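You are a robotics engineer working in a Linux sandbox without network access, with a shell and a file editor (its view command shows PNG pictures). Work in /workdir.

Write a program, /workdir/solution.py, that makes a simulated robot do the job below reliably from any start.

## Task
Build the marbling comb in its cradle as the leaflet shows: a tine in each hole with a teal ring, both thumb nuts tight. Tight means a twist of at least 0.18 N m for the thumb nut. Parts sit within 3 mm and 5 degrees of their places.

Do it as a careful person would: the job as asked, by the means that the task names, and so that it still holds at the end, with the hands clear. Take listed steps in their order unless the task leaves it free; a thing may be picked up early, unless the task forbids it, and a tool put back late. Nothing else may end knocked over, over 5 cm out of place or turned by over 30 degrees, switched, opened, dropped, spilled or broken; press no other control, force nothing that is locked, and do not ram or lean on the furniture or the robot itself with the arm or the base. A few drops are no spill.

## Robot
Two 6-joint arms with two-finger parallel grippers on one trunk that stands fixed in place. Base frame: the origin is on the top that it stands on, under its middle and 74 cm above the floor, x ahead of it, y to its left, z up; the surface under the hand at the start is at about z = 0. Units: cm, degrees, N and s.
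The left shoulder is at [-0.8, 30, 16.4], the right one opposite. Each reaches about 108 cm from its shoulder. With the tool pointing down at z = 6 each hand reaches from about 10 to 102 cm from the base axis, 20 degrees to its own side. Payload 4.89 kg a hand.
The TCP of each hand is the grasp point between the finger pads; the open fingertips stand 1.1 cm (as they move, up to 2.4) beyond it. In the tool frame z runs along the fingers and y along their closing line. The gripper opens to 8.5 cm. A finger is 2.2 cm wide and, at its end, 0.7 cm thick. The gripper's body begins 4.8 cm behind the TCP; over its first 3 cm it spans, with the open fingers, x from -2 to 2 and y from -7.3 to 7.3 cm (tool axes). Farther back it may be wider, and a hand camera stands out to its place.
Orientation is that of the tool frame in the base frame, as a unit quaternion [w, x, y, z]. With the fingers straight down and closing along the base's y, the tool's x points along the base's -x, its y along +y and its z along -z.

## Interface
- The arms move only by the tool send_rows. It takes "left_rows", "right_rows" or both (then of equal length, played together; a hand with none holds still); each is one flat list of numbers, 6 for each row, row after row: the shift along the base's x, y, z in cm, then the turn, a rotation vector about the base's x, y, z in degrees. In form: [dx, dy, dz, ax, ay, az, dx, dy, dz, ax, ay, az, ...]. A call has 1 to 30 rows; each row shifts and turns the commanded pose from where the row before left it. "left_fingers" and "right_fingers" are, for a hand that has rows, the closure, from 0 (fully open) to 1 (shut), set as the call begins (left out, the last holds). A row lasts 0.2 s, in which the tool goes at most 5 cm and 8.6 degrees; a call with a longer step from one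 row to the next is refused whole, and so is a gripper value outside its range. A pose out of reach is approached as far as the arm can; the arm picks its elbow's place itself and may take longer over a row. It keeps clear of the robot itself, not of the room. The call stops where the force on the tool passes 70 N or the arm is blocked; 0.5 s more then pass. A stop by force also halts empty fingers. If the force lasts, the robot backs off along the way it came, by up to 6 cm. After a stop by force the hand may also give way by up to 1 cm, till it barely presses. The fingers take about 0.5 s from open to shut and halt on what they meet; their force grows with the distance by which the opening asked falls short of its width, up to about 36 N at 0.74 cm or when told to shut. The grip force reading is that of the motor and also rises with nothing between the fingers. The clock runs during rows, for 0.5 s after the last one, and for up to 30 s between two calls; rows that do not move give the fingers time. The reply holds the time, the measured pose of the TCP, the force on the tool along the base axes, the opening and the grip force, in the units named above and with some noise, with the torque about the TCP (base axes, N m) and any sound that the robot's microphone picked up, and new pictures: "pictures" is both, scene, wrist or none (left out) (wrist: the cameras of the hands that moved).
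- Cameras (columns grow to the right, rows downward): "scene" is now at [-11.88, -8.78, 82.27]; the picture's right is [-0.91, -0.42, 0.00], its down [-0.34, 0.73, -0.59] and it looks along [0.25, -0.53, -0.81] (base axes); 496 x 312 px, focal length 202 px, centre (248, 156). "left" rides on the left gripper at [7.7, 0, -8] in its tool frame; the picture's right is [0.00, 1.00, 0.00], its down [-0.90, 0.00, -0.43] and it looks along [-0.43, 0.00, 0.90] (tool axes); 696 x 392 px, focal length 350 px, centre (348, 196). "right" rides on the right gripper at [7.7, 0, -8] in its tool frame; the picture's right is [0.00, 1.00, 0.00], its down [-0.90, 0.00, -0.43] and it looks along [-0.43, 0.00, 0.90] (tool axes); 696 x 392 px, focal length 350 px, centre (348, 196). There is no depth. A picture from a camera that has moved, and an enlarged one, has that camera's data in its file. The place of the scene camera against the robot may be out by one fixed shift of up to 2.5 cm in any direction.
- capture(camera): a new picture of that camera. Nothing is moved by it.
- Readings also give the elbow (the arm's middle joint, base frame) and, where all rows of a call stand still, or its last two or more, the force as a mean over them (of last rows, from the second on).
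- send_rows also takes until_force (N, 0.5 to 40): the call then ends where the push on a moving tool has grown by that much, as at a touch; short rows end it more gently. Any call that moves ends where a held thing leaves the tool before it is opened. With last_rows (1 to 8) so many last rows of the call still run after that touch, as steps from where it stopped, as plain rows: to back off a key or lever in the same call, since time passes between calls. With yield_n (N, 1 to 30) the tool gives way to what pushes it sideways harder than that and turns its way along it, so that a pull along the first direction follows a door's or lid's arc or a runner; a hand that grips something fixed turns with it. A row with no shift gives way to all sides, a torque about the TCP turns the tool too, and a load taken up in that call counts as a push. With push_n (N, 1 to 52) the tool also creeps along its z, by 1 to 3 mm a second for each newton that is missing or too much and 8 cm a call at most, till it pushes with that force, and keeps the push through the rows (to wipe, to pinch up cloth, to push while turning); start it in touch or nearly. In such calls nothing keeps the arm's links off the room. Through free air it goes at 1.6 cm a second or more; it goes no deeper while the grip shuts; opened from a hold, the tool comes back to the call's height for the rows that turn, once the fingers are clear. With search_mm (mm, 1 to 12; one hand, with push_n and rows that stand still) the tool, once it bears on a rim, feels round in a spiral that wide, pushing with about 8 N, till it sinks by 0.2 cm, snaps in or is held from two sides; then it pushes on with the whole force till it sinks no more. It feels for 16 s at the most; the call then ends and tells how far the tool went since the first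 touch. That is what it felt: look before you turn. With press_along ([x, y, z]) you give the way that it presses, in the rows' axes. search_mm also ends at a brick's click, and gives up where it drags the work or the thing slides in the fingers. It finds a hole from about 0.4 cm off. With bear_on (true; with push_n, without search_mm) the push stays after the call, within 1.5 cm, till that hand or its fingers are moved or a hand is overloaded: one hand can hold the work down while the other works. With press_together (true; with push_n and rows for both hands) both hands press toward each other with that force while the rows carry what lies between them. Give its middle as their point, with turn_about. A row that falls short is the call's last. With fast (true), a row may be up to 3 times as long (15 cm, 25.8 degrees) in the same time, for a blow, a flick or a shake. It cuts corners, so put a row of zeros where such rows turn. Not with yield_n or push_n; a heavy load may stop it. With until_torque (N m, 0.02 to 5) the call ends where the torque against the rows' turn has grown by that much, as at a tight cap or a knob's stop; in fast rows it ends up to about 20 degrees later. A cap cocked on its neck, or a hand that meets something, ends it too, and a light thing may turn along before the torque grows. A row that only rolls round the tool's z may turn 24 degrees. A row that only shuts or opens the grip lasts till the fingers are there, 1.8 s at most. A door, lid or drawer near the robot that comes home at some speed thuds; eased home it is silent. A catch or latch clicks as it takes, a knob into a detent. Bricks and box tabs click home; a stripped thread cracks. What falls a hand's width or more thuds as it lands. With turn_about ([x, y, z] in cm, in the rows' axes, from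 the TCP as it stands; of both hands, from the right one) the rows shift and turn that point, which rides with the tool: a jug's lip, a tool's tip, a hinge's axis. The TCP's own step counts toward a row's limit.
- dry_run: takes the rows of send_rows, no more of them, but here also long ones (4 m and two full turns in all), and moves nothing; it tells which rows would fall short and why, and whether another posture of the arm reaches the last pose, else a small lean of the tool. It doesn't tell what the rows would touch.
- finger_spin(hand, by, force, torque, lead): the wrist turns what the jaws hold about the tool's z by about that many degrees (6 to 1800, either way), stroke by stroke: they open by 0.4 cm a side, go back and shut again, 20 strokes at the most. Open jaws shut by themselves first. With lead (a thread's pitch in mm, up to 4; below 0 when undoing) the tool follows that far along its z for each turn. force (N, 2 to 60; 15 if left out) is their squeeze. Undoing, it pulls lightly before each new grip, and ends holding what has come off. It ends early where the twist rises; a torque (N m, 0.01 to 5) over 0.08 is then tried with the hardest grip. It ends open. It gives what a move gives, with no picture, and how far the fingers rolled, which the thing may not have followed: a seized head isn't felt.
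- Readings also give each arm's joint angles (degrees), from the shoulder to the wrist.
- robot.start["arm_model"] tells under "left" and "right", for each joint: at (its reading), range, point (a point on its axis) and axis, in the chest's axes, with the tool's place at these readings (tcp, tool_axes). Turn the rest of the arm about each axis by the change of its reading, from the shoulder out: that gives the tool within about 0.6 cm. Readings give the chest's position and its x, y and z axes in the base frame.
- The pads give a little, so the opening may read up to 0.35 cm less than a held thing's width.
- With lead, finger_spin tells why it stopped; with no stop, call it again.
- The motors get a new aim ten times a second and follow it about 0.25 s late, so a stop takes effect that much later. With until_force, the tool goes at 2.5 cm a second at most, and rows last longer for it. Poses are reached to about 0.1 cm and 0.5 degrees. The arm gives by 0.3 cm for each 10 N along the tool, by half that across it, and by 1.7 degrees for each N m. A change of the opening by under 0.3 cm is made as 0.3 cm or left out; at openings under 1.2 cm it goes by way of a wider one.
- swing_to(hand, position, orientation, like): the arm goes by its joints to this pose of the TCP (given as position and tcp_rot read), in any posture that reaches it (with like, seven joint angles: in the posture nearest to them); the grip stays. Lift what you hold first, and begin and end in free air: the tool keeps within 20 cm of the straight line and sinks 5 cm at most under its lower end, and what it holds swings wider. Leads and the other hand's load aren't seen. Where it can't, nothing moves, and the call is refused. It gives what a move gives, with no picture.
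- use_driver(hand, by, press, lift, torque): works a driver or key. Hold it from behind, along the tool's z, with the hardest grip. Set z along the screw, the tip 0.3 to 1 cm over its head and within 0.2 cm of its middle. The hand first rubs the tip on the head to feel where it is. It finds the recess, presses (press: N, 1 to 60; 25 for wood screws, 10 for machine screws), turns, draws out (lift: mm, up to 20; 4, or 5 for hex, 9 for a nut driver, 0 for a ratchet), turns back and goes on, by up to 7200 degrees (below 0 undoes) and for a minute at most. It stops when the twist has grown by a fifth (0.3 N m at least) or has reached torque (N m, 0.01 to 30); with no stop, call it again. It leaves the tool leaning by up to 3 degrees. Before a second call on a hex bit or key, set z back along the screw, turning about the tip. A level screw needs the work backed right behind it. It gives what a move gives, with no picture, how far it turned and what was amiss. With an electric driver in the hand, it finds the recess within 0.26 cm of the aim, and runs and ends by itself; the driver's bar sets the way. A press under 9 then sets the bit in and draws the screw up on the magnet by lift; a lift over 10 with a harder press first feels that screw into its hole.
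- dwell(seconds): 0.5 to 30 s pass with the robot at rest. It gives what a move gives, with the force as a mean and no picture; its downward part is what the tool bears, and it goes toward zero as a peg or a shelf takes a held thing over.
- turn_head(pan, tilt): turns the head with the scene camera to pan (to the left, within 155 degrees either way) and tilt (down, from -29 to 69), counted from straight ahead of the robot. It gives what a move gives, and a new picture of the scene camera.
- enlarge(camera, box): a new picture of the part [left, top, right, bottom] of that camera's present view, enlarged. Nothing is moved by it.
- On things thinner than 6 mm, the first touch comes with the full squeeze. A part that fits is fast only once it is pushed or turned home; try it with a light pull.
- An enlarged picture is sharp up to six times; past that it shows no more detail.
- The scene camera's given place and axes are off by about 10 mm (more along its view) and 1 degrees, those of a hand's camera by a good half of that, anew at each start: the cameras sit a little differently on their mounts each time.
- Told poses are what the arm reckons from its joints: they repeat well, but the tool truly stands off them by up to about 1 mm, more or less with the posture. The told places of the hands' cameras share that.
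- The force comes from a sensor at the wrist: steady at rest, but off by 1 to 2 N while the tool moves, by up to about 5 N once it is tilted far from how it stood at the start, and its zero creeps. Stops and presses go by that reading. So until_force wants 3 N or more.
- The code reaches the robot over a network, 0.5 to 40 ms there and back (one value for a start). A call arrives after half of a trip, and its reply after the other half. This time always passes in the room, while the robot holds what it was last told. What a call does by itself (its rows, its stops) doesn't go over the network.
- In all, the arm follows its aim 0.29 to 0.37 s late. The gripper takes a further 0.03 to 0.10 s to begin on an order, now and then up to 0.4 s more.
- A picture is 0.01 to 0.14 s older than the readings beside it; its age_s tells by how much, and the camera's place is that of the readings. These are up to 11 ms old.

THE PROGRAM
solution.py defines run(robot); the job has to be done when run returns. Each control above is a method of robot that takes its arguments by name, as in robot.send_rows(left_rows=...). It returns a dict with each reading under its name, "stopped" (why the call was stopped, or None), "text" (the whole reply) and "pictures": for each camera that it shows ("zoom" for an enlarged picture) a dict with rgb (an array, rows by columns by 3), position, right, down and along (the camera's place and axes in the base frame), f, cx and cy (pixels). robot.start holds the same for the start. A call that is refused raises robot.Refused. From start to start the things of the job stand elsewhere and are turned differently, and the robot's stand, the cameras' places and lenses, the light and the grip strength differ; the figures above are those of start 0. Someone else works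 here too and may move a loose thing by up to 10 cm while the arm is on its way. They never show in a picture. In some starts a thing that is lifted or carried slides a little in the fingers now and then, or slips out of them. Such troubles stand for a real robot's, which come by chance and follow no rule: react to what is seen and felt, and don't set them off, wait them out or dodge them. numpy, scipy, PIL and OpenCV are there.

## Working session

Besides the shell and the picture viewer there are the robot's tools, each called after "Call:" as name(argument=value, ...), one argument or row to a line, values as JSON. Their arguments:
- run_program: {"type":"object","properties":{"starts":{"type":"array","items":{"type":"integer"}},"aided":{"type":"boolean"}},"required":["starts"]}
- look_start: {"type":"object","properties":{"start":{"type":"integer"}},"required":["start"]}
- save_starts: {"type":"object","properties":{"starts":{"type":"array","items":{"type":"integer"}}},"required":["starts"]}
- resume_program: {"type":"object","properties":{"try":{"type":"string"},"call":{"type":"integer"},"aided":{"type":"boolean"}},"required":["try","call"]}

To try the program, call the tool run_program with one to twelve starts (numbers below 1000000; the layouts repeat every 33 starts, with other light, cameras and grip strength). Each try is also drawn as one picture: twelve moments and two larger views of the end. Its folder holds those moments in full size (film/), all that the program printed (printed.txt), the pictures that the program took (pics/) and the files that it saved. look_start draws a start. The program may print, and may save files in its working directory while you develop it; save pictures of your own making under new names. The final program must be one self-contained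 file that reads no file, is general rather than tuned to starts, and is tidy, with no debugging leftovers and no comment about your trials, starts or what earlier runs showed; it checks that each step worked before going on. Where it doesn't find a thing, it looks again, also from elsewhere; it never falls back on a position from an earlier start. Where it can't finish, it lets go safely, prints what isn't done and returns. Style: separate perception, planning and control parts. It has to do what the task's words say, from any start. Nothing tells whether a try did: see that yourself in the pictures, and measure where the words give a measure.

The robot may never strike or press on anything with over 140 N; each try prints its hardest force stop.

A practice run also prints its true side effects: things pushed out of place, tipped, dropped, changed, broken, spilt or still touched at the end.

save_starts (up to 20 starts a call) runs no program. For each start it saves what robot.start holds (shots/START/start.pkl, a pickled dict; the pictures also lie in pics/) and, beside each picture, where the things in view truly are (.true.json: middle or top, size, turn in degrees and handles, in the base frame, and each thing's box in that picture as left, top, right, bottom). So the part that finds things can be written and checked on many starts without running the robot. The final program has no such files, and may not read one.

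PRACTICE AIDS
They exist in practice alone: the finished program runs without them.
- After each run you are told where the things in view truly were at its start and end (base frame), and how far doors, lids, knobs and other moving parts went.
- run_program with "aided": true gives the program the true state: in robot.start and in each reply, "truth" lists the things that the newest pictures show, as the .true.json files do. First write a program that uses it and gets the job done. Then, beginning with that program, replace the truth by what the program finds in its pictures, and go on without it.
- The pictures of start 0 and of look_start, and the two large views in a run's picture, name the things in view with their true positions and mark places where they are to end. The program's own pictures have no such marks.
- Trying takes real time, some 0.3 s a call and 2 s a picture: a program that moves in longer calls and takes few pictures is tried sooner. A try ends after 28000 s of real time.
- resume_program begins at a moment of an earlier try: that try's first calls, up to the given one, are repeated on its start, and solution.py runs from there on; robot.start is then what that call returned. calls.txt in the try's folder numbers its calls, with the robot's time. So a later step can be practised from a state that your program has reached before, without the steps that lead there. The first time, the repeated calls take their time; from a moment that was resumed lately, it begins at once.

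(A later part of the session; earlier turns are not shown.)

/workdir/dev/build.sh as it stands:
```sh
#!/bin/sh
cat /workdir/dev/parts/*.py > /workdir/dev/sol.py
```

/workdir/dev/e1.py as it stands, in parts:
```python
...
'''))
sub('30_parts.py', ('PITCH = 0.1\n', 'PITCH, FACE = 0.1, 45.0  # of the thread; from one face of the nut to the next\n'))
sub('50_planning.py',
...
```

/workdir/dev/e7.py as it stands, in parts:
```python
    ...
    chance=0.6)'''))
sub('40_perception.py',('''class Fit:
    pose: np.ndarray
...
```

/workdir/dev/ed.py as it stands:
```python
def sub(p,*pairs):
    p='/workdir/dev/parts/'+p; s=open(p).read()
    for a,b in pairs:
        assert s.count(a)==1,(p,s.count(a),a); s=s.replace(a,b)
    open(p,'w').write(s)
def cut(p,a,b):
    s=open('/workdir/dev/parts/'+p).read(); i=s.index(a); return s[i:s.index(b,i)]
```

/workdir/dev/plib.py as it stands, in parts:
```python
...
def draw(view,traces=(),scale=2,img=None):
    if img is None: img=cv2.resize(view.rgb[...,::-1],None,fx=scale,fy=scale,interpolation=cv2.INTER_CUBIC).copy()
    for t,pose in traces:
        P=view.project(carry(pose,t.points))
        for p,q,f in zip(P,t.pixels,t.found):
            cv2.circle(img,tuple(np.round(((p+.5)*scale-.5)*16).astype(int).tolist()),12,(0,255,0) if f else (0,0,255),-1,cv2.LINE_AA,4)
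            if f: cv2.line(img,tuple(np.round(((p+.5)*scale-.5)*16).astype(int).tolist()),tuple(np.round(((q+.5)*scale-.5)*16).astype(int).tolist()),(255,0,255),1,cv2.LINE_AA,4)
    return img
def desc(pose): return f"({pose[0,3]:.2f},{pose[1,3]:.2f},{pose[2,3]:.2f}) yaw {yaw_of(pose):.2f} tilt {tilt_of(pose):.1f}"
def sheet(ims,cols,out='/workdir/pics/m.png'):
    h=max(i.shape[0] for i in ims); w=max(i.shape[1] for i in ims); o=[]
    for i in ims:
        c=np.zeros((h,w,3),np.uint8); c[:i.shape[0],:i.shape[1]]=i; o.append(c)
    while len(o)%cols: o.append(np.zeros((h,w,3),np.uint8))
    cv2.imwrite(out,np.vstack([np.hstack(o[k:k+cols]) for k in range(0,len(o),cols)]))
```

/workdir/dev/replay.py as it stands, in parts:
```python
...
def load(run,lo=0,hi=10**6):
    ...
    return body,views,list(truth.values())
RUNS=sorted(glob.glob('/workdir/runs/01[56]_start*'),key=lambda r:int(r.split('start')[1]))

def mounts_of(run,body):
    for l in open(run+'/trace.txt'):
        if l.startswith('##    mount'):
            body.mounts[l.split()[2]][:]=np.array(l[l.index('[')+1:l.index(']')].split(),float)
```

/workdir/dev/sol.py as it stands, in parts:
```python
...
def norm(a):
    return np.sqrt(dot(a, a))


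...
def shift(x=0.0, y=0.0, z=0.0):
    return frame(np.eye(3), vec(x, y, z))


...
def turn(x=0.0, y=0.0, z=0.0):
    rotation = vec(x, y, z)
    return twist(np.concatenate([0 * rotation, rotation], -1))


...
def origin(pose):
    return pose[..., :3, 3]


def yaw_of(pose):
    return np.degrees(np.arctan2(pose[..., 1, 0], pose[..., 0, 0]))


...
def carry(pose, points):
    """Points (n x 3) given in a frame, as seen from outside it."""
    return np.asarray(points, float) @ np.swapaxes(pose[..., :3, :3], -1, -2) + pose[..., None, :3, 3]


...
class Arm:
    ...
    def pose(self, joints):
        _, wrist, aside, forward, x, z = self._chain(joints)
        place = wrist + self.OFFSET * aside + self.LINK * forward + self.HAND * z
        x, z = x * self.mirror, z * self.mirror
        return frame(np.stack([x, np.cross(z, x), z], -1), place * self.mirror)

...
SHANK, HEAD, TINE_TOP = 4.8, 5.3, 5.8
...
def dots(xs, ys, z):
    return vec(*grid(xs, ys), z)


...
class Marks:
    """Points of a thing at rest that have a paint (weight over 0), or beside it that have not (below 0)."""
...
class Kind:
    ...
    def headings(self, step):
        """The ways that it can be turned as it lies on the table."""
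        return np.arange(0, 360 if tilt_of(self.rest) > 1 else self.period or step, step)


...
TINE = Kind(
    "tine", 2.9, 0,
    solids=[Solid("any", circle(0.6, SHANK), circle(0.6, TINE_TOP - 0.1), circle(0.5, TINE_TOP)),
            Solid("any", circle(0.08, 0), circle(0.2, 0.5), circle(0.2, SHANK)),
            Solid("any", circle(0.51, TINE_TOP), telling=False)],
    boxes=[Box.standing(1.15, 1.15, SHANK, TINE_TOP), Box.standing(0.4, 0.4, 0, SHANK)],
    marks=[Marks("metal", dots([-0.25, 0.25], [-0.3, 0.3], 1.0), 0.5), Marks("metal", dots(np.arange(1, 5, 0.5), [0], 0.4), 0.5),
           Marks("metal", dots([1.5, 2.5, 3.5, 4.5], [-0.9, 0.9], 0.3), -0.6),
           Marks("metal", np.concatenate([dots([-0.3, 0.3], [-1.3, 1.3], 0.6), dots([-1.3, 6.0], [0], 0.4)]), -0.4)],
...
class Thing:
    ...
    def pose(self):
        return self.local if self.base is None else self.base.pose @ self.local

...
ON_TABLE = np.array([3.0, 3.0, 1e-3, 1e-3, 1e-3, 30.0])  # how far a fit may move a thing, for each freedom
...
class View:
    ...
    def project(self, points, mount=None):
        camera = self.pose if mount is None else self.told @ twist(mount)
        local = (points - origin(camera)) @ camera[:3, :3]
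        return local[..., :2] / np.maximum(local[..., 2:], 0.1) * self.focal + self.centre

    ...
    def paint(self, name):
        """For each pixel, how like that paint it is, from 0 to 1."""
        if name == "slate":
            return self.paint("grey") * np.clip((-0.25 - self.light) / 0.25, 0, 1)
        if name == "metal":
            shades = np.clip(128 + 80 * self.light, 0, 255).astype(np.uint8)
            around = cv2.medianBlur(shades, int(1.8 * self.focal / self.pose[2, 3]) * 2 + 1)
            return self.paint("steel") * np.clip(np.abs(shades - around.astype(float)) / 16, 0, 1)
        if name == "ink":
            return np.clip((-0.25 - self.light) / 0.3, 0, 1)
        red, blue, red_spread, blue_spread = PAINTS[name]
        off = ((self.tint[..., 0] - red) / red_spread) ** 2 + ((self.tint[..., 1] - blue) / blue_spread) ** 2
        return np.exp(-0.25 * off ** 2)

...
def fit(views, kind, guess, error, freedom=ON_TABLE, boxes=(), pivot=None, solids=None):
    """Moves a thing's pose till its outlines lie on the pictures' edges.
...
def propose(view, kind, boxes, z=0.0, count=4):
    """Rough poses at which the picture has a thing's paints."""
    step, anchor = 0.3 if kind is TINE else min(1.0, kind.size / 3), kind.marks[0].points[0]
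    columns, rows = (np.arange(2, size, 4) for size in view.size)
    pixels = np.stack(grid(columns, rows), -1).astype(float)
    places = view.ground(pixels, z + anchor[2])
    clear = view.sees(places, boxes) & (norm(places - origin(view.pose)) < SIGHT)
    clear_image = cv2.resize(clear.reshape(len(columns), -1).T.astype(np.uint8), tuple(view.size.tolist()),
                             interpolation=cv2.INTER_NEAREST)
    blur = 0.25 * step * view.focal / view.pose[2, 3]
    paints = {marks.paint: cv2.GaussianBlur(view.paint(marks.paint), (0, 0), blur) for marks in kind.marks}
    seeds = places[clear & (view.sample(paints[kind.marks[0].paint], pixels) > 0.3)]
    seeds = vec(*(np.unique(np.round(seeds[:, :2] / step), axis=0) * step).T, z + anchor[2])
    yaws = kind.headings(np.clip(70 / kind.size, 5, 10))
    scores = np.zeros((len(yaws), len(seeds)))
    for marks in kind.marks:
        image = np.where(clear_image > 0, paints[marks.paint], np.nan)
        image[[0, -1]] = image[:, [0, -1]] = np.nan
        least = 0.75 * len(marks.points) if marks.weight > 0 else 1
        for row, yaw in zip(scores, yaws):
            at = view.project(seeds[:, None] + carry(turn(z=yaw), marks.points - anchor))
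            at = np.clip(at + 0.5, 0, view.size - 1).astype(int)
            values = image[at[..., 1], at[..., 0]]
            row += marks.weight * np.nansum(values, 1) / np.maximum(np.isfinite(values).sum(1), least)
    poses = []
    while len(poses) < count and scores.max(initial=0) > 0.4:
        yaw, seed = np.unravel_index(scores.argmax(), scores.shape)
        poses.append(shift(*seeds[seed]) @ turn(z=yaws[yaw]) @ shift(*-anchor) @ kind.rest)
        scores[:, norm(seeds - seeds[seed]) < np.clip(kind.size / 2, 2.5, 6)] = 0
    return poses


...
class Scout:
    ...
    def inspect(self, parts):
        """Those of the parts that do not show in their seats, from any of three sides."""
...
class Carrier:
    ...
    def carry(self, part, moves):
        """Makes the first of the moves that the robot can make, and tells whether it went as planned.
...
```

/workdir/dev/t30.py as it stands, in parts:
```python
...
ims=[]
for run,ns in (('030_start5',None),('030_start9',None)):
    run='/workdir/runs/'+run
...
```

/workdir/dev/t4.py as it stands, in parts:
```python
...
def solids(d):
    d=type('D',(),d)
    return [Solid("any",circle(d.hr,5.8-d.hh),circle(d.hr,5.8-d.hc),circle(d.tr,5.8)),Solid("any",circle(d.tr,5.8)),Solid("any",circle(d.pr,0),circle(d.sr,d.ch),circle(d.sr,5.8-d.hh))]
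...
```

View /workdir/pics/m.png

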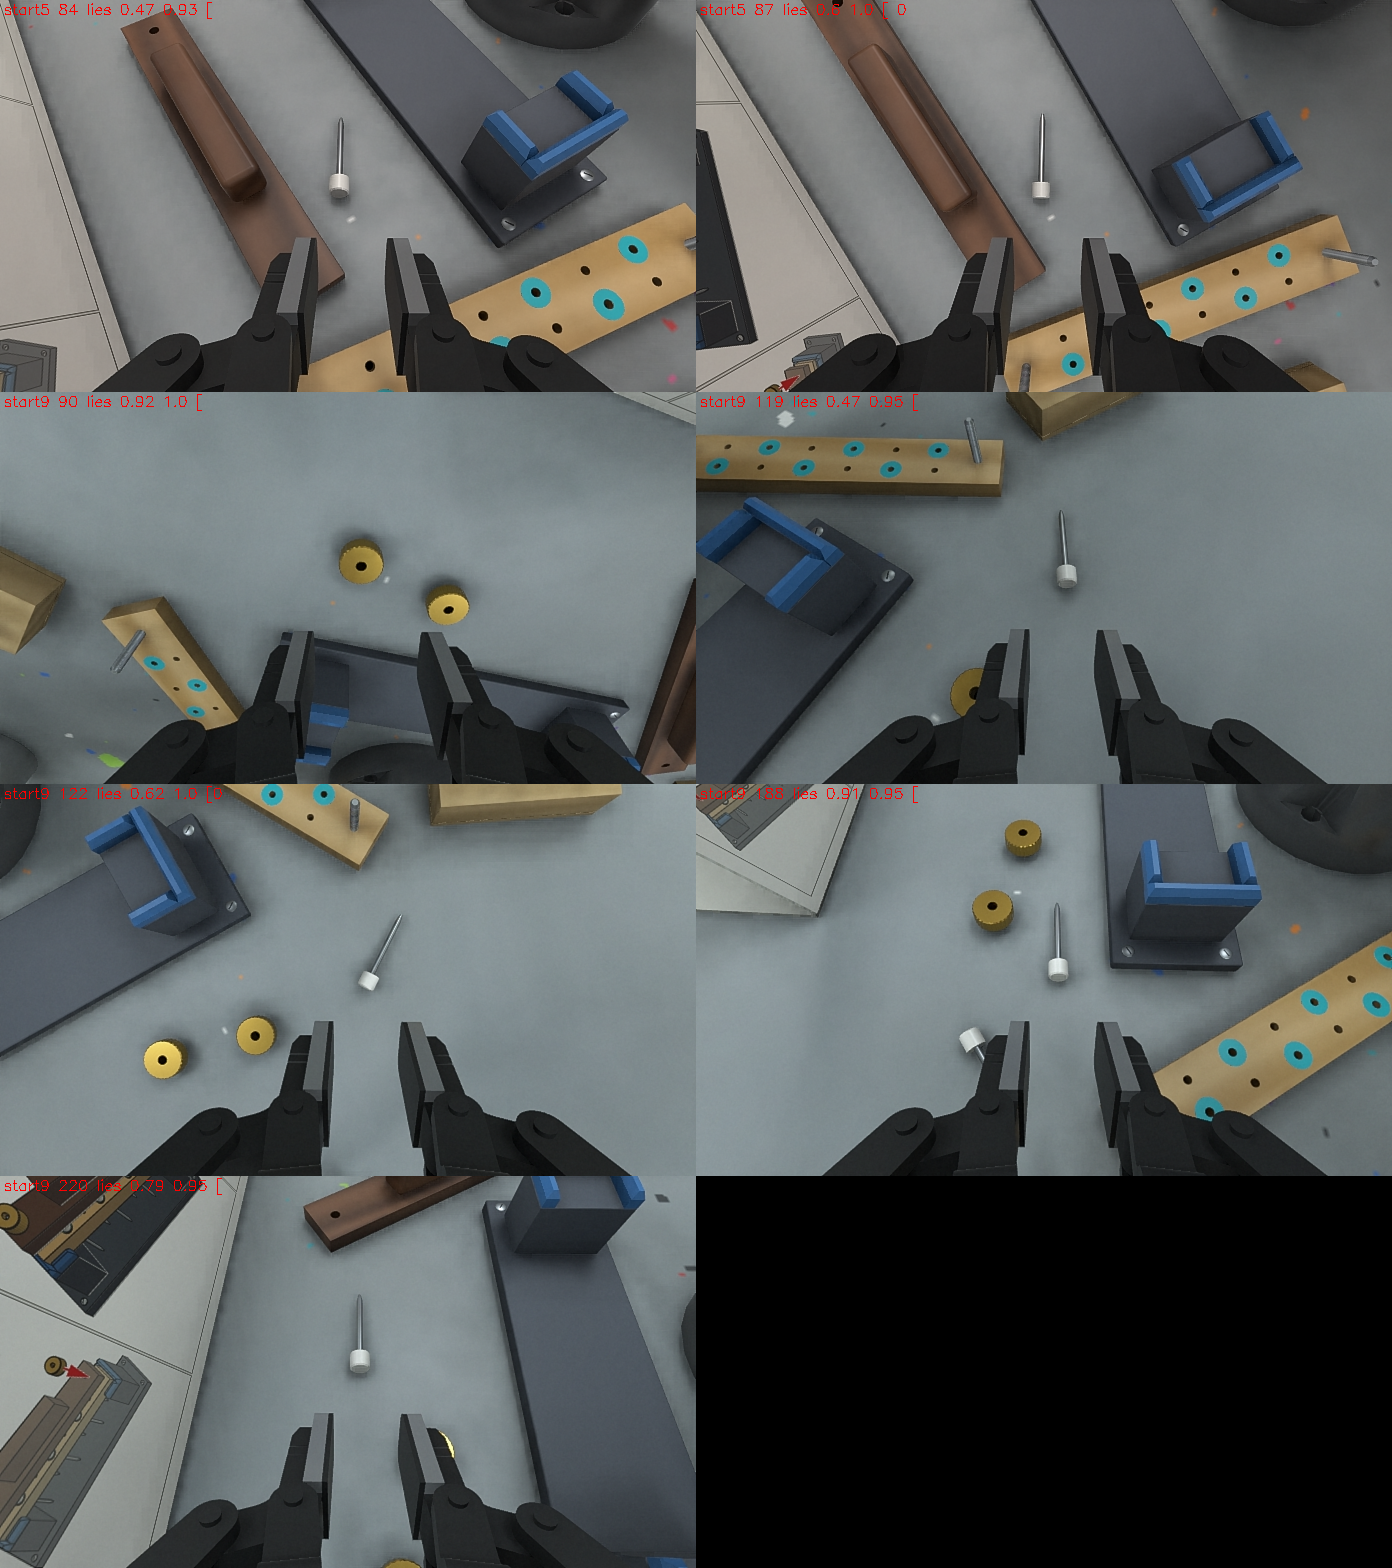

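```bash
cd /workdir/dev; cat > t31.py <<'E'
from replay import *
ims=[]
cases=[('030_start5',84),('030_start5',87),('030_start9',119),('030_start9',122),('030_start9',188),('030_start9',220)]
for run,n in cases:
    run='/workdir/runs/'+run
    body,views,_=load(run,n,n); mounts_of(run,body); v=views[0]
    gs=propose(v,TINE,[])
    fits=[fit([v],TINE,g,0.6,ON_TABLE) for g in gs]
    print(run[-6:],n,[(desc(f.pose),round(f.shown,2)) for f in fits])
    c=np.array([348,160]); 
    f=min(fits,key=lambda f:norm(v.project(origin(f.pose))-c))
    sc=7; im=draw(v,[(f.traces[0],f.pose)],sc); p=(v.project(carry(f.pose,[(0,0,3)]))[0]*sc).astype(int)
    im=im[max(p[1]-380,0):p[1]+380,p[0]-230:p[0]+230].copy(); cv2.putText(im,f'{n} {f.shown:.2f}',(3,14),0,.5,(0,0,255)); ims.append(im)
sheet(ims,3)
E
python3 t31.py
```

```text
start5 84 [('(24.26,-38.57,0.06) yaw -86.55 tilt 83.5', np.float64(0.46)), ('(24.27,-44.18,0.06) yaw 86.90 tilt 83.5', np.float64(0.7)), ('(27.64,-38.67,0.06) yaw 57.78 tilt 83.5', np.float64(0.8)), ('(24.25,-40.97,0.06) yaw 86.42 tilt 83.5', np.float64(0.59))]
start5 87 [('(27.55,-38.73,0.06) yaw 58.63 tilt 83.5', np.float64(0.84)), ('(48.60,-49.72,0.06) yaw 80.04 tilt 83.5', np.float64(0.49)), ('(44.05,-37.17,0.06) yaw 94.11 tilt 83.5', np.float64(0.4)), ('(17.74,-31.64,0.06) yaw 5.16 tilt 83.5', np.float64(0.4))]
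start9 119 [('(20.20,-21.65,0.06) yaw 22.59 tilt 83.5', np.float64(0.35)), ('(26.04,-18.29,0.06) yaw -144.28 tilt 83.5', np.float64(0.26)), ('(22.85,-20.15,0.06) yaw -144.20 tilt 83.5', np.float64(0.47)), ('(20.32,-27.25,0.06) yaw 177.10 tilt 83.5', np.float64(0.36))]
start9 122 [('(20.38,-20.92,0.06) yaw 22.14 tilt 83.5', np.float64(0.52)), ('(25.73,-18.38,0.06) yaw -147.82 tilt 83.5', np.float64(0.48)), ('(24.34,-40.61,0.06) yaw -89.03 tilt 83.5', np.float64(0.55)), ('(23.73,-47.88,0.06) yaw 79.33 tilt 83.5', np.float64(0.35))]
start9 188 [('(10.62,-35.57,0.06) yaw 171.55 tilt 83.5', np.float64(0.56)), ('(7.52,-23.40,0.06) yaw 28.39 tilt 83.5', np.float64(0.23)), ('(14.17,-19.92,0.06) yaw -154.08 tilt 83.5', np.float64(0.35)), ('(2.50,-33.85,0.06) yaw -12.27 tilt 83.5', np.float64(0.53))]
start9 220 [('(24.23,-32.69,0.06) yaw -86.71 tilt 83.5', np.float64(0.45)), ('(24.22,-40.80,0.06) yaw 86.53 tilt 83.5', np.float64(0.46)), ('(24.23,-39.23,0.06) yaw -86.75 tilt 83.5', np.float64(0.67)), ('(24.22,-46.76,0.06) yaw 86.65 tilt 83.5', np.float64(0.52))]
```

View /workdir/pics/m.png

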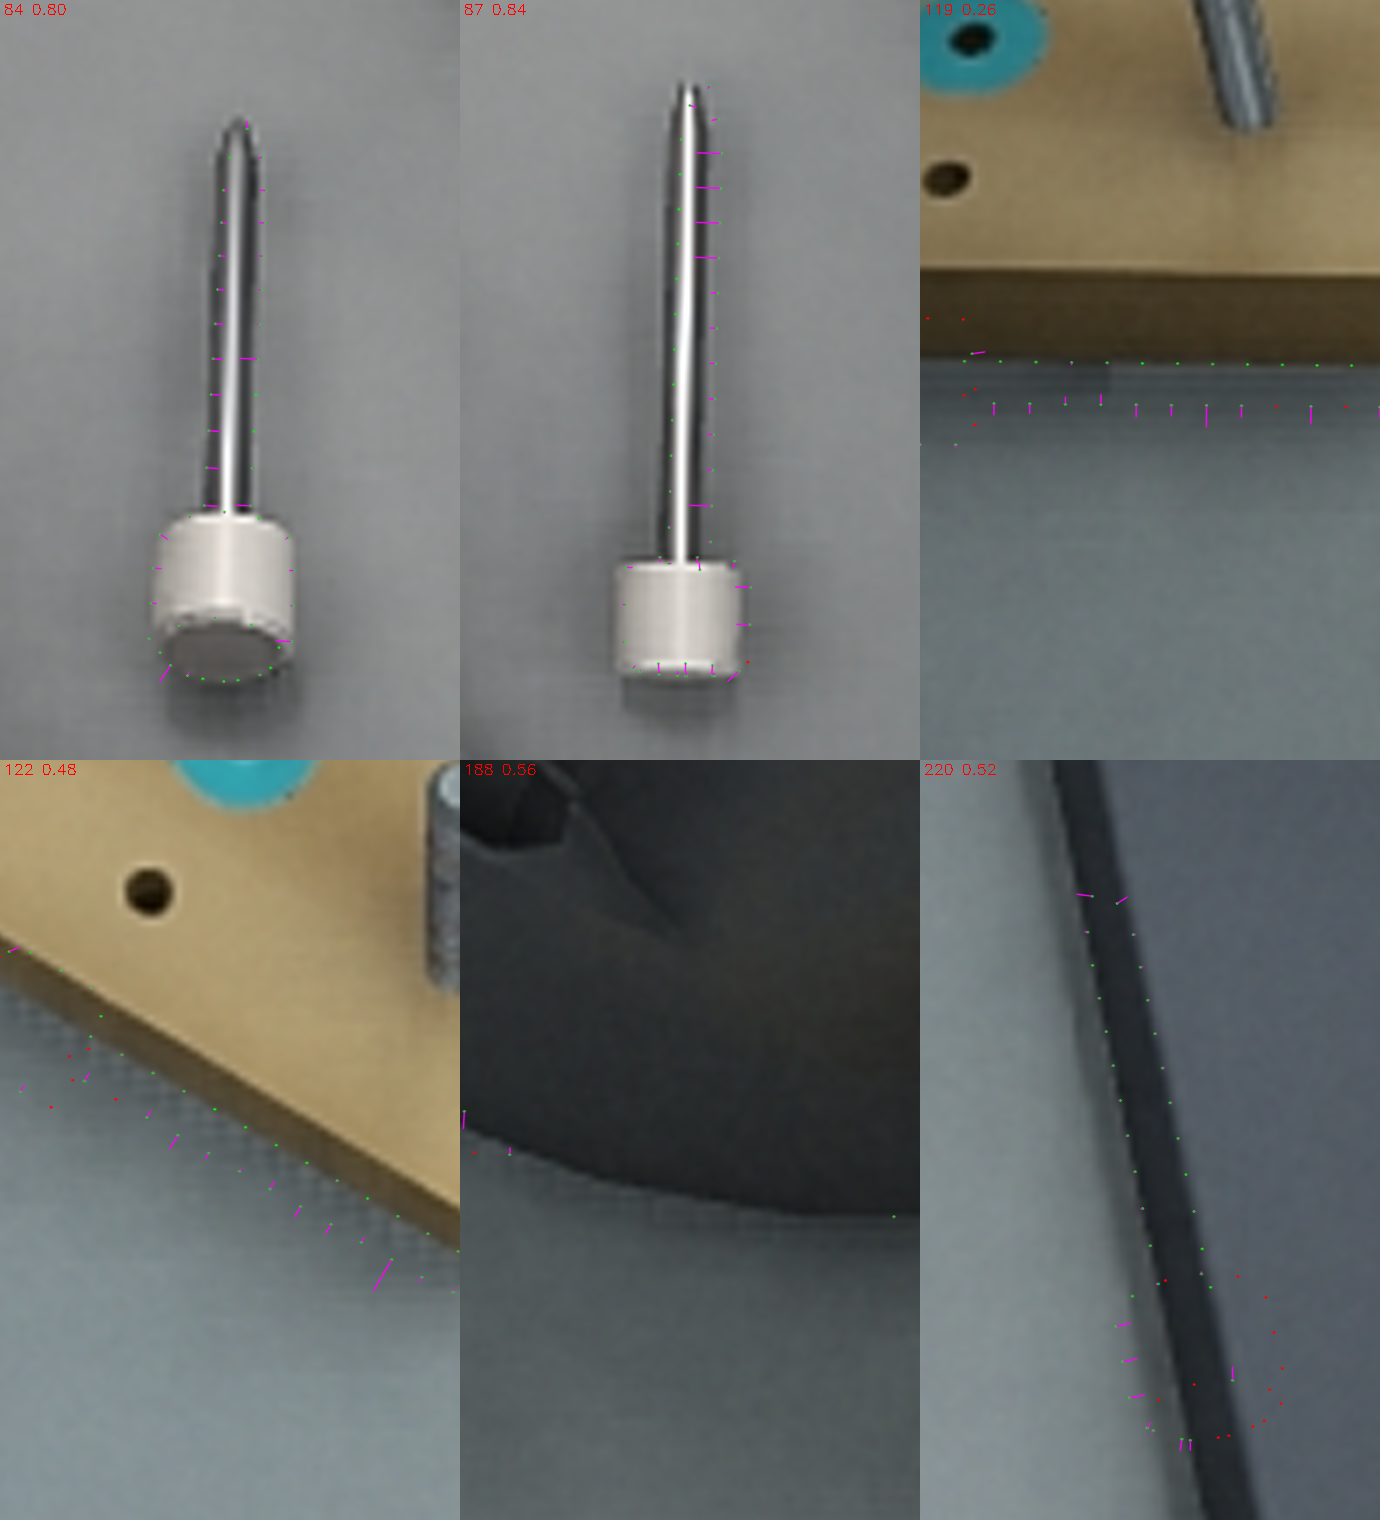

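```bash
cd /workdir/dev; grep -n "carry tine" ../runs/030_start5/trace.txt ../runs/030_start9/trace.txt | cut -c1-150; python3 - <<'E'
import sys; sys.path.insert(0,'.')
from ed import *
sub('30_parts.py',('''    marks=[Marks("metal", dots([-0.25, 0.25], [-0.3, 0.3], 1.0), 0.5), Marks("metal", dots(np.arange(1, 5, 0.5), [0], 0.4), 0.5),
''','''    marks=[Marks("gleam", dots([0, -0.25, 0.25], [0, -0.25, 0.25], 0.9), 0.5),
           Marks("metal", np.linspace((1.0, 0, 0.55), (4.8, 0, 0.15), 9), 0.5),
'''))
sub('40_perception.py',('''        if name == "metal":
            shades = np.clip(128 + 80 * self.light, 0, 255).astype(np.uint8)
            around = cv2.medianBlur(shades, int(1.8 * self.focal / self.pose[2, 3]) * 2 + 1)
            return self.paint("steel") * np.clip(np.abs(shades - around.astype(float)) / 16, 0, 1)
''','''        if name in ("metal", "gleam"):
            shades = np.clip(128 + 80 * self.light, 0, 255).astype(np.uint8)
            over = shades - cv2.medianBlur(shades, int(1.8 * self.focal / self.pose[2, 3]) * 2 + 1).astype(float)
            return self.paint("steel") * np.clip((np.abs(over) if name == "metal" else over) / 16, 0, 1)
'''),
('''    step, anchor = 0.3 if kind is TINE else min(1.0, kind.size / 3), kind.marks[0].points[0]
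''','''    step, turning = (0.15, 3.0) if kind is TINE else (min(1.0, kind.size / 3), np.clip(70 / kind.size, 5, 10))
    anchor = kind.marks[0].points[0]
'''),
('''kind.headings(np.clip(70 / kind.size, 5, 10))''','''kind.headings(turning)'''))
E
sh build.sh
cat > t32.py <<'E'
from replay import *
import time
src=open('sol.py').read()
for run,lo,hi in (('030_start5',84,125),('030_start9',119,230)):
    run='/workdir/runs/'+run
    body,views,_=load(run,lo,hi); mounts_of(run,body)
    for v in views:
        if v.whole is not v or v.state[v.side+'_opening']<2: continue
        t=time.time(); gs=propose(v,TINE,[]); t=time.time()-t
        fits=[fit([v],TINE,g,0.2,ON_TABLE) for g in gs]
        print(run[-6:],v.n,f'{t:.1f}s z{v.pose[2,3]:.0f}',' | '.join(f'{g[0,3]:.1f},{g[1,3]:.1f},{yaw_of(g):.0f} -> {f.pose[0,3]:.2f},{f.pose[1,3]:.2f},{yaw_of(f.pose):.0f} {f.shown:.2f}' for g,f in zip(gs,fits)))
E
python3 t32.py
```

```text
../runs/030_start5/trace.txt:37:## 72 carry tine right 6.6 [ 32.2 -76.9   0.4] [ 27.4 -38.6   0.1]
../runs/030_start5/trace.txt:188:## 198 carry tine left 0.6 [ 23.2 -13.7   0.4] [ 19.6 -33.5   1.4]
../runs/030_start5/trace.txt:233:## 236 carry tine left 0.7 [24.7 -5.8  0.4] [ 21.4 -36.5   1.4]
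../runs/030_start5/trace.txt:276:## 269 carry tine left 0.8 [23.9 -9.8  0.4] [ 19.6 -39.5   1.4]
../runs/030_start5/trace.txt:323:## 314 carry tine left 3.6 [ 27.4 -38.6   0.1] [ 21.4 -48.5   1.4]
../runs/030_start5/trace.txt:330:## 316 carry tine left 3.4 [ 27.7 -38.8   0.1] [ 21.4 -48.5   1.4]
../runs/030_start5/trace.txt:372:## 362 carry tine right 3.6 [ 34.9 -69.3   0.4] [ 21.4 -42.5   1.4]
../runs/030_start5/trace.txt:417:## 396 carry tine right 6.6 [ 33.5 -73.1   0.4] [ 19.6 -45.5   1.4]
../runs/030_start9/trace.txt:118:## 153 carry tine right 6.1 [ 15.  -80.8   0.4] [ 29.4 -17.4   0.1]
../runs/030_start9/trace.txt:198:## 225 carry tine right 6.8 [ 13.6 -77.    0.4] [ 28.  -31.3   0.1]
../runs/030_start9/trace.txt:242:## 266 carry tine right 6.4 [ 12.3 -73.2   0.4] [ 34.  -47.3   0.1]
../runs/030_start9/trace.txt:334:## 349 carry tine left 0.7 [23.5 -9.5  0.4] [ 21.4 -36.5   1.4]
../runs/030_start9/trace.txt:379:## 384 carry tine left 0.7 [25.2 -5.8  0.4] [ 19.6 -33.5   1.4]
../runs/030_start9/trace.txt:421:## 417 carry tine left 0.9 [26.9 -2.3  0.4] [ 21.3 -42.5   1.4]
../runs/030_start9/trace.txt:465:## 457 carry tine left 3.6 [ 33.9 -47.2   0.1] [ 19.5 -39.5   1.4]
../runs/030_start9/trace.txt:511:## 499 carry tine left 3.5 [ 28.1 -31.3   0.1] [ 19.5 -45.5   1.4]
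../runs/030_start9/trace.txt:553:## 542 carry tine right 3.8 [ 29.4 -17.4   0.1] [ 21.3 -48.5   1.4]
../runs/030_start9/trace.txt:569:## 555 carry tine right 3.5 [ 29.6 -17.3   0.1] [ 21.3 -48.5   1.4]
start5 84 0.3s z19 27.4,-38.9,57 -> 27.67,-38.77,60 0.70 | 15.0,-37.8,-84 -> 14.26,-37.31,-77 0.19 | 14.3,-45.2,72 -> 14.65,-45.41,81 0.30 | 24.8,-36.4,99 -> 24.85,-36.44,98 0.39
start5 87 0.2s z24 27.4,-38.6,57 -> 27.38,-38.64,56 0.67 | 43.5,-37.4,87 -> 43.61,-37.24,88 0.39 | 37.5,-33.3,114 -> 37.58,-34.38,97 0.55 | 37.2,-26.6,-174 -> 37.06,-26.70,-175 0.29
start5 90 0.2s z36 70.2,-41.6,-105 -> 70.58,-41.73,-110 0.29 | 27.8,-39.0,63 -> 27.59,-39.00,59 0.47 | 69.3,-49.1,90 -> 69.35,-49.38,92 0.35 | 70.0,-44.4,-111 -> 69.88,-44.22,-113 0.39
start5 93 0.2s z36 27.5,-38.6,60 -> 27.53,-38.68,61 0.74 | 22.7,-27.3,180 -> 22.25,-27.32,177 0.42 | 26.4,-25.0,-21 -> 26.76,-25.09,-21 0.37 | 22.8,-12.0,75 -> 23.40,-11.94,82 0.46
start5 96 0.2s z36 27.4,-38.6,57 -> 27.35,-38.56,56 0.68 | 26.3,-25.0,-21 -> 27.59,-25.20,-26 0.33 | 22.8,-11.8,75 -> 23.29,-11.78,81 0.54 | 24.3,-6.2,-102 -> 24.34,-6.34,-104 0.46
start5 99 0.2s z36 27.6,-38.8,57 -> 27.48,-38.68,56 0.79 | 26.3,-25.1,-21 -> 27.59,-25.24,-24 0.35 | 22.9,-11.8,75 -> 23.51,-11.74,84 0.62 | 35.6,-22.2,162 -> 35.38,-22.08,164 0.38
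start5 102 0.2s z36 27.7,-38.8,60 -> 27.74,-38.82,61 0.69 | 53.0,-35.5,-168 -> 53.01,-35.47,-168 0.33 | 54.8,-33.3,-105 -> 54.66,-33.15,-101 0.28 | 49.0,-38.0,-111 -> 48.83,-37.93,-107 0.53
start5 105 0.2s z36 27.7,-38.8,57 -> 27.88,-38.90,59 0.68 | 48.9,-38.2,-108 -> 48.80,-37.76,-107 0.48 | 52.9,-35.3,-159 -> 52.93,-35.15,-158 0.59 | 49.7,-43.8,168 -> 49.45,-44.73,163 0.00
start5 108 0.2s z36 27.9,-39.2,63 -> 27.90,-38.96,62 0.62 | 49.8,-43.6,171 -> 49.69,-43.79,171 0.09 | 48.5,-62.2,-87 -> 48.63,-62.18,-88 0.68 | 48.6,-41.5,96 -> 48.33,-40.72,93 0.46
start5 111 0.2s z36 27.9,-38.9,63 -> 27.90,-38.92,62 0.69 | 49.0,-37.9,-108 -> 48.80,-37.47,-101 0.66 | 44.4,-50.2,123 -> 44.63,-49.98,127 0.33 | 53.0,-34.8,-156 -> 53.03,-34.78,-158 0.47
start5 114 0.2s z36 27.9,-39.0,63 -> 27.90,-38.94,62 0.64 | 50.3,-36.5,-177 -> 50.47,-36.51,-179 0.42 | 49.3,-38.4,-117 -> 48.76,-38.25,-108 0.47 | 48.1,-42.5,90 -> 48.02,-42.60,89 0.34
start5 117 0.2s z36 28.0,-38.6,60 -> 28.12,-38.59,62 0.39 | 49.8,-36.5,-177 -> 49.89,-36.50,180 0.47 | 49.1,-38.2,-114 -> 48.64,-38.92,-109 0.48 | 52.9,-35.7,-168 -> 52.99,-35.77,-169 0.47
start5 124 0.3s z18 27.8,-39.1,60 -> 27.84,-38.97,58 0.51 | 13.4,-21.0,180 -> 13.47,-21.10,179 0.53 | 21.5,-1.5,129 -> 21.30,-1.40,128 0.51 | 20.8,-6.9,132 -> 20.70,-6.74,131 0.40
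start9 119 0.2s z20 29.5,-17.3,-54 -> 29.47,-17.42,-53 0.87 | 20.9,-27.1,177 -> 20.47,-27.33,175 0.36 | 3.5,-18.8,-30 -> 3.82,-19.12,-28 0.24 | 16.3,-28.5,-168 -> 16.25,-28.59,-170 0.28
start9 122 0.1s z25 29.6,-17.5,-54 -> 29.44,-17.39,-52 0.84 | 29.7,-30.5,42 -> 29.66,-30.17,36 0.29 | 15.6,-29.2,-87 -> 15.57,-29.04,-86 0.39 | 15.5,-31.8,-87 -> 15.63,-32.08,-90 0.20
start9 127 0.2s z30 -12.8,-3.7,-66 -> -11.89,-3.45,-79 0.64 | 29.8,-17.0,-54 -> 29.67,-17.11,-52 0.86 | -12.0,-11.1,75 -> -11.87,-11.20,80 0.50 | 41.8,-40.8,96 -> 42.11,-40.73,98 0.15
start9 130 0.2s z30 -19.9,-52.7,72 -> -20.01,-52.08,70 0.58 | 30.0,-17.3,-57 -> 29.96,-17.02,-59 0.52 | 47.0,-43.9,-54 -> 46.55,-44.26,-46 0.50 | 72.6,-52.2,129 -> 73.45,-52.13,134 0.15
start9 133 0.2s z30 -8.1,-70.1,72 -> -8.08,-70.11,72 0.00 | 22.0,-41.4,93 -> 21.53,-41.18,91 0.43 | 4.1,-3.5,-72 -> 4.24,-3.65,-75 0.24 | 25.1,-18.1,81 -> 25.43,-18.52,82 0.53
start9 136 0.2s z30 22.4,-42.4,99 -> 22.36,-42.70,96 0.26 | 4.2,-3.3,-75 -> 4.18,-3.17,-77 0.34 | 8.8,-24.5,117 -> 8.94,-24.38,118 0.29 | 29.6,0.6,-84 -> 29.88,0.83,-85 0.49
start9 139 0.2s z30 22.4,-42.3,99 -> 22.61,-42.65,101 0.10 | 4.3,-3.3,-75 -> 4.33,-3.18,-76 0.29 | 8.0,-24.7,111 -> 7.83,-24.49,108 0.31 | 30.2,-9.2,87 -> 30.33,-9.25,90 0.19
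start9 142 0.2s z30 22.4,-41.9,102 -> 20.81,-41.14,86 0.40 | 23.1,-50.4,96 -> 22.25,-50.19,97 0.00 | 25.2,-18.0,84 -> 25.46,-17.85,87 0.40 | 24.1,-5.5,-39 -> 23.73,-5.70,-34 0.48
start9 145 0.2s z30 22.4,-42.4,99 -> 22.23,-42.72,97 0.46 | 4.3,-3.6,-75 -> 4.42,-3.60,-80 0.20 | 23.4,-51.0,96 -> 23.46,-50.67,98 0.33 | 30.3,-12.9,117 -> 30.89,-12.65,125 0.23
start9 148 0.2s z30 22.4,-42.4,99 -> 22.25,-42.77,97 0.47 | 4.2,-3.3,-75 -> 4.18,-3.18,-74 0.27 | 1.9,-18.5,-18 -> 1.66,-19.17,-10 0.25 | 33.0,-9.0,177 -> 32.93,-9.30,170 0.23
start9 151 0.2s z30 22.6,-42.3,99 -> 21.52,-41.19,81 0.34 | 4.3,-3.5,-75 -> 4.36,-3.84,-72 0.31 | 29.9,-9.1,84 -> 29.27,-9.18,76 0.26 | 17.2,-34.1,-171 -> 17.24,-34.25,-171 0.14
start9 154 0.2s z30 22.3,-42.3,99 -> 22.98,-42.49,104 0.18 | 4.1,-3.4,-72 -> 3.89,-3.32,-68 0.29 | 15.0,-31.0,-129 -> 15.26,-31.03,-133 0.35 | 8.9,-24.4,120 -> 8.75,-24.08,119 0.34
start9 161 0.3s z17 -28.1,-118.2,-135 -> -26.84,-117.36,-135 0.50 | -29.9,-24.1,-36 -> -30.68,-23.49,-37 0.78 | -33.4,-122.9,33 -> -32.98,-122.24,33 0.36 | -19.9,-58.7,-18 -> -19.24,-59.31,-13 0.50
start9 163 0.3s z14 -6.0,-102.2,39 -> -7.24,-102.84,38 0.68 | -2.2,-99.2,-144 -> -2.32,-98.79,-138 0.38 | -26.6,-117.3,39 -> -26.55,-118.03,45 0.58 | -8.3,-103.7,36 -> -8.32,-103.68,37 0.75
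start9 188 0.2s z20 15.7,-33.1,-93 -> 15.68,-32.95,-91 0.25 | 27.8,-31.5,90 -> 27.79,-31.31,90 0.85 | 27.6,-21.7,3 -> 27.53,-21.39,0 0.37 | 15.5,-36.4,-90 -> 15.28,-36.47,-87 0.22
start9 193 0.3s z17 -35.9,-122.3,36 -> -35.91,-121.76,33 0.67 | -11.6,-104.2,42 -> -12.38,-104.89,42 0.59 | -7.8,-100.7,-138 -> -8.02,-101.39,-140 0.73 | -30.4,-118.1,-144 -> -30.44,-117.52,-138 0.62
start9 195 0.2s z14 -27.6,-114.9,39 -> -29.12,-115.76,35 0.50 | -13.3,-104.0,36 -> -13.34,-103.91,33 0.50 | -30.2,-116.9,36 -> -30.08,-116.95,38 0.90 | -35.7,-121.4,39 -> -35.01,-121.38,42 0.70
start9 220 0.3s z20 33.9,-47.3,90 -> 33.90,-47.17,88 0.81 | 31.9,-37.4,93 -> 31.86,-37.41,96 0.56 | 61.3,-60.6,99 -> 60.11,-60.38,94 0.29 | 14.7,-45.4,75 -> 15.36,-45.74,84 0.23
start9 227 0.3s z18 14.0,-32.1,-90 -> 13.99,-32.27,-90 0.37 | 13.7,-39.4,84 -> 13.81,-39.55,85 0.49 | 27.6,-31.5,90 -> 27.58,-31.37,90 0.47 | 16.8,-35.5,-108 -> 16.81,-35.33,-110 0.34
start9 229 0.3s z14 15.8,-46.2,99 -> 15.76,-46.62,98 0.28 | 15.2,-38.6,-81 -> 15.18,-38.27,-80 0.36 | 27.6,-31.5,90 -> 27.59,-31.37,91 0.52 | 16.8,-26.4,-6 -> 16.90,-26.67,-2 0.51
```

```bash
cd /workdir/dev; cat > t33.py <<'E'
from replay import *
import time, inspect
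src=inspect.getsource(sol.propose).replace("poses.append(shift(*seeds[seed]) @ turn(z=yaws[yaw]) @ shift(*-anchor) @ kind.rest)","poses.append((scores[yaw,seed],shift(*seeds[seed]) @ turn(z=yaws[yaw]) @ shift(*-anchor) @ kind.rest))")
exec(src,sol.__dict__)
for run,lo,hi in (('030_start5',84,125),('030_start9',119,230)):
    run='/workdir/runs/'+run
    body,views,_=load(run,lo,hi); mounts_of(run,body)
    for v in views:
        if v.whole is not v or v.state[v.side+'_opening']<2: continue
        gs=sol.propose(v,TINE,[],count=3)
        fits=[fit([v],TINE,g,0.3,np.array([.5,.5,1e-3,1e-3,1e-3,.5]),solids=TINE.solids[:1]) for s,g in gs]
        H=lambda p:carry(p,[(0,0,HEAD)])[0]
        print(run[-6:],v.n,f'z{v.pose[2,3]:.0f}',' | '.join(f'{s:.2f} {H(g)[0]:.1f},{H(g)[1]:.1f},{yaw_of(g):.0f} > {H(f.pose)[0]:.2f},{H(f.pose)[1]:.2f} {f.shown:.2f}' for (s,g),f in zip(gs,fits)))
E
python3 t33.py
```

```text
start5 84 z19 0.79 30.3,-34.5,57 > 30.15,-34.70 0.43 | 0.71 15.6,-43.0,-84 > 15.41,-43.28 0.43 | 0.68 15.9,-40.2,72 > 15.51,-40.38 0.42
start5 87 z24 0.82 30.3,-34.2,57 > 30.32,-34.22 0.75 | 0.55 43.8,-32.1,87 > 43.92,-31.96 0.33 | 0.53 35.4,-28.5,114 > 35.42,-28.55 0.22
start5 90 z36 0.84 68.8,-46.6,-105 > 68.80,-46.71 0.40 | 0.82 30.1,-34.4,63 > 30.15,-34.38 0.50 | 0.71 69.3,-43.8,90 > 69.72,-44.03 0.29
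start5 93 z36 0.82 30.1,-34.0,60 > 30.06,-34.03 0.62 | 0.72 17.4,-27.3,180 > 17.02,-27.06 0.75 | 0.68 31.3,-26.8,-21 > 31.58,-27.04 0.60
start5 96 z36 0.86 30.3,-34.2,57 > 30.34,-34.22 0.75 | 0.68 31.2,-26.8,-21 > 31.12,-27.06 0.20 | 0.67 24.1,-6.8,75 > 23.99,-6.86 0.44
start5 99 z36 0.79 30.4,-34.4,57 > 30.44,-34.32 1.00 | 0.70 31.2,-27.0,-21 > 31.38,-27.05 0.20 | 0.65 24.3,-6.8,75 > 24.33,-6.94 0.44
start5 102 z36 0.86 30.3,-34.2,60 > 30.29,-34.21 0.75 | 0.65 47.9,-36.6,-168 > 47.85,-36.55 0.44 | 0.64 53.4,-38.4,-105 > 53.41,-38.13 0.44
start5 105 z36 0.80 30.6,-34.4,57 > 30.63,-34.41 0.62 | 0.69 47.2,-43.2,-108 > 47.26,-42.85 0.50 | 0.69 48.0,-37.2,-159 > 48.02,-37.31 0.44
start5 108 z36 0.81 30.3,-34.5,63 > 30.38,-34.30 0.75 | 0.67 44.5,-42.8,171 > 44.80,-42.63 0.17 | 0.64 48.8,-67.5,-87 > 48.80,-67.35 0.60
start5 111 z36 0.81 30.3,-34.2,63 > 30.25,-34.21 0.88 | 0.68 47.4,-42.9,-108 > 47.30,-42.59 0.33 | 0.66 41.5,-45.8,123 > 41.58,-45.82 0.40
start5 114 z36 0.84 30.3,-34.4,63 > 30.37,-34.29 0.75 | 0.64 45.0,-36.8,-177 > 45.17,-36.78 0.17 | 0.63 46.9,-43.0,-117 > 46.80,-42.98 0.20
start5 117 z36 0.72 30.6,-34.0,60 > 30.39,-34.27 0.75 | 0.65 44.5,-36.8,-177 > 44.66,-36.76 0.33 | 0.64 46.9,-43.0,-114 > 46.89,-43.03 0.40
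start5 124 z18 0.82 30.4,-34.5,60 > 30.39,-34.25 0.78 | 0.73 8.1,-21.0,180 > 8.24,-20.99 0.50 | 0.64 18.1,2.5,129 > 17.98,2.51 0.45
start9 119 z20 0.74 32.5,-21.6,-54 > 32.66,-21.61 1.00 | 0.70 15.6,-26.8,177 > 15.25,-26.79 0.57 | 0.67 8.1,-21.4,-30 > 8.02,-21.30 0.39
start9 122 z25 0.74 32.7,-21.8,-54 > 32.66,-21.58 0.92 | 0.64 33.6,-27.0,42 > 33.45,-26.82 0.12 | 0.54 15.9,-34.5,-87 > 15.62,-34.34 0.43
start9 127 z30 0.79 -10.7,-8.6,-66 > -10.59,-8.39 0.38 | 0.75 32.9,-21.3,-54 > 32.93,-21.26 0.71 | 0.74 -10.7,-6.0,75 > -10.10,-5.92 0.40
start9 130 z30 0.82 -18.3,-47.7,72 > -18.23,-47.56 0.50 | 0.76 32.9,-21.8,-57 > 32.60,-21.64 0.62 | 0.72 50.1,-48.1,-54 > 50.24,-48.04 0.50
start9 133 z30 0.77 -6.5,-65.1,72 > -6.45,-65.10 0.00 | 0.70 21.8,-36.1,93 > 21.41,-36.00 0.40 | 0.64 5.7,-8.5,-72 > 5.83,-8.18 0.36
start9 136 z30 0.68 21.6,-37.2,99 > 21.74,-37.45 0.50 | 0.65 5.5,-8.4,-75 > 5.44,-8.22 0.30 | 0.57 6.5,-19.8,117 > 6.44,-19.77 0.33
start9 139 z30 0.67 21.6,-37.0,99 > 21.47,-37.49 0.20 | 0.65 5.7,-8.4,-75 > 5.89,-8.23 0.30 | 0.60 6.1,-19.8,111 > 6.21,-19.49 0.44
start9 142 z30 0.75 21.3,-36.8,102 > 21.30,-36.75 0.00 | 0.60 22.5,-45.2,96 > 22.44,-44.98 0.20 | 0.58 25.8,-12.8,84 > 25.68,-12.60 0.62
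start9 145 z30 0.65 21.6,-37.2,99 > 21.83,-37.40 0.50 | 0.60 5.7,-8.7,-75 > 6.02,-8.82 0.30 | 0.59 22.8,-45.8,96 > 22.74,-45.57 0.20
start9 148 z30 0.72 21.6,-37.2,99 > 21.71,-37.35 0.50 | 0.63 5.5,-8.4,-75 > 5.47,-8.23 0.30 | 0.57 6.9,-20.1,-18 > 6.88,-20.07 0.44
start9 151 z30 0.72 21.8,-37.0,99 > 21.64,-36.77 0.20 | 0.64 5.7,-8.5,-75 > 5.86,-8.23 0.30 | 0.59 30.4,-3.9,84 > 30.38,-4.16 0.56
start9 154 z30 0.67 21.4,-37.0,99 > 21.60,-37.34 0.50 | 0.63 5.7,-8.4,-72 > 5.86,-8.20 0.36 | 0.58 11.7,-35.1,-129 > 11.61,-35.09 0.25
start9 161 z17 0.77 -31.8,-121.9,-135 > -31.76,-121.89 0.62 | 0.73 -25.6,-27.1,-36 > -25.89,-27.02 0.67 | 0.73 -29.0,-120.0,33 > -28.92,-119.83 0.50
start9 163 z14 0.89 -2.0,-98.8,39 > -2.28,-99.14 0.50 | 0.85 -6.5,-102.3,-144 > -6.34,-102.23 0.86 | 0.81 -22.5,-114.0,39 > -22.51,-114.06 0.75
start9 188 z20 0.75 15.4,-38.4,-93 > 15.59,-38.39 0.25 | 0.73 27.8,-26.2,90 > 27.80,-26.05 1.00 | 0.65 32.9,-21.4,3 > 32.75,-21.64 0.38
start9 193 z17 0.82 -31.6,-119.2,36 > -31.67,-119.07 0.62 | 0.80 -7.7,-100.6,42 > -7.76,-100.57 0.25 | 0.78 -11.7,-104.2,-138 > -12.06,-104.13 1.00
start9 195 z14 0.86 -23.6,-111.6,39 > -23.63,-111.52 0.25 | 0.82 -9.0,-101.0,36 > -9.09,-101.07 0.38 | 0.80 -25.9,-113.8,36 > -25.94,-113.69 0.88
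start9 220 z20 0.79 33.9,-42.0,90 > 34.05,-41.91 1.00 | 0.67 31.6,-32.1,93 > 31.61,-31.91 0.10 | 0.65 60.4,-55.4,99 > 60.18,-55.37 0.36
start9 227 z18 0.89 13.9,-37.4,-90 > 13.79,-37.61 0.71 | 0.81 14.2,-34.2,84 > 14.40,-34.06 0.33 | 0.79 27.6,-26.2,90 > 27.78,-26.11 1.00
start9 229 z14 0.76 15.0,-40.9,99 > 15.06,-41.32 0.30 | 0.74 16.1,-43.8,-81 > 16.05,-43.80 0.00 | 0.73 27.6,-26.2,90 > 27.76,-26.12 1.00
```

```bash
cd /workdir/dev; head -30 t9.py; ls ../runs/030_start5 | head; grep -n "^##" ../runs/030_start9/trace.txt | head -30 | cut -c1-120
```

```text
# planner on surveyed layouts
from replay import *
import time
class B:
    def __init__(s): s.q=dict(left=np.array([0,-15,100,85,90,0.]),right=np.array([-40,-15,100,85,90,0.]))
    def joints(s,side): return s.q[side]
    def opening(s,side): return 4.
    def pose(s,side): return ARMS[side].pose(s.q[side])
def lean(g): return round(np.degrees(np.arctan2(np.hypot(g[0,2],g[1,2])*np.sign(-g[2,0]),-g[2,2])))
def layout(r):
    c=r+'/things.pkl'
    if not os.path.exists(c):
        b,views,truth=load(r); st=Stock()
        for v in views: st.add(v)
        th=st.things(); st.calibrate(b.mounts); L=[(t.kind.name,t.pose) for t in th]
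        if 'leaflet' not in [n for n,_ in L]: t=[x for x in truth if 'leaflet' in x['name']][0]; L.append(('leaflet',flat(*t['centre'][:2],t['yaw'])))
        pickle.dump(L,open(c,'wb'))
    K={k.name:k for k in WANTED}; return [Thing(K[n],p) for n,p in pickle.load(open(c,'rb'))]
for r in RUNS[int(sys.argv[1])::int(sys.argv[2])]:
    w=World(); w.things=layout(r); b=B(); p=Planner(b,w); t0=time.time(); out=[]
    pts=np.concatenate([carry(t.pose,oblong(*(2*t.kind.boxes[0].half[:2]),0)) for t in w.things if t.kind is not LEAFLET])
    H=ConvexHull(pts[:,:2]).equations; c=dots(np.arange(0,80),np.arange(-100,100),0); w.bare=c[(c[:,:2]@H[:,:2].T+H[:,2]).max(1)<3]
    for h in w.all(HOLDER): w.things+=[Thing(TINE,s.local,h) for s in holder_seats(h)]
    p.choose_rests(); b.q=dict(p.rest)
    def bring(part,seat):
        for k in range(3):
            m=next(p.options(part,seat,STOP_OVER_COST if k==0 else 99),None)
            if m is None: out.append('FAIL '+part.kind.name); part.base,part.local=seat.base,seat.local; return
            out.append(f"{part.kind.name[-3:]}:{m.side[0]}{lean(m.grip)}/{m.cost:.1f}"+('' if m.seat is seat else '>'))
            part.base,part.local=m.seat.base,m.seat.local
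calls.txt
film
film.png
pics
printed.txt
solution.py
states.pkl
trace.txt
14:##    mount right [-0.63  0.12 -0.51 -0.09 -0.13 -0.63] 0.115
18:##    mount right [-0.74  0.16 -0.47 -0.07 -0.02 -0.52] 0.053
23:##    mount right [-0.73  0.16 -0.47 -0.08 -0.03 -0.5 ] 0.041
30:##    mount left [-0.57  0.07 -0.71 -0.31 -0.04  0.16] 0.118
34:##    mount left [-0.6   0.08 -0.69 -0.29 -0.05  0.15] 0.091
39:##    mount left [-0.64  0.1  -0.7  -0.26 -0.01  0.2 ] 0.075
43:##    mount left [-0.67  0.15 -0.68 -0.2   0.01  0.15] 0.053
47:##    mount left [-0.66  0.14 -0.68 -0.2  -0.01  0.16] 0.05
55:## 104 carry thumb nut right 3.4 [ 21.9 -74.9   0. ] [ 32. -30.   0.]
57:##    confirm thumb nut 0.92 1.0 [ 0.04  0.12  0.   -0.    0.    0.  ]
60:##    confirm thumb nut 1.0 0.98 [-0.01  0.02  0.   -0.    0.   -0.  ]
68:## Trying again, as the fingers missed the thumb nut.
72:## 118 carry thumb nut right 2.8 [ 22.  -74.7   0. ] [ 32. -30.   0.]
74:##    confirm thumb nut 0.0 0.97 [0. 0. 0. 0. 0. 0.]
75:## Trying again, as the thumb nut is not where it was.
79:## 120 carry thumb nut right 2.9 [ 22.4 -82.7   0. ] [ 32. -30.   0.]
81:##    confirm thumb nut 0.97 0.97 [-0.01  0.03  0.   -0.    0.   -0.  ]
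84:##    confirm thumb nut 1.0 1.0 [ 0.02  0.01  0.    0.    0.   -0.  ]
93:##    held 0.99 0.89 [-0.01 -0.05 -0.   -0.17 -1.19  0.04]
98:##    held 0.95 0.89 [-0.02  0.    0.   -0.12 -0.39  0.02]
104:##    held 0.91 0.88 [ 0.01  0.   -0.   -0.02 -0.07  0.  ]
109:##    lowered 0.0 0.0 0.03 [0.7 0.  0.7]
113:##    lies 0.92 1.0 [ 0.09 -0.1   0.   -0.    0.   -0.  ]
118:## 153 carry tine right 6.1 [ 15.  -80.8   0.4] [ 29.4 -17.4   0.1]
120:##    confirm tine holder 0.99 0.94 [ 0.08  0.06 -0.   -0.   -0.    0.19]
121:##    base 0.99 0.94 [-0.03  0.   -0.03 -0.04 -0.04  0.04]
122:##    tine? 0.79 1.0 0.27
125:##    confirm tine holder 0.99 0.94 [-0.04 -0.01 -0.   -0.   -0.    0.03]
126:##    base 0.99 0.95 [-0.    0.    0.   -0.04 -0.02  0.04]
127:##    tine? 0.94 0.99 0.18
```

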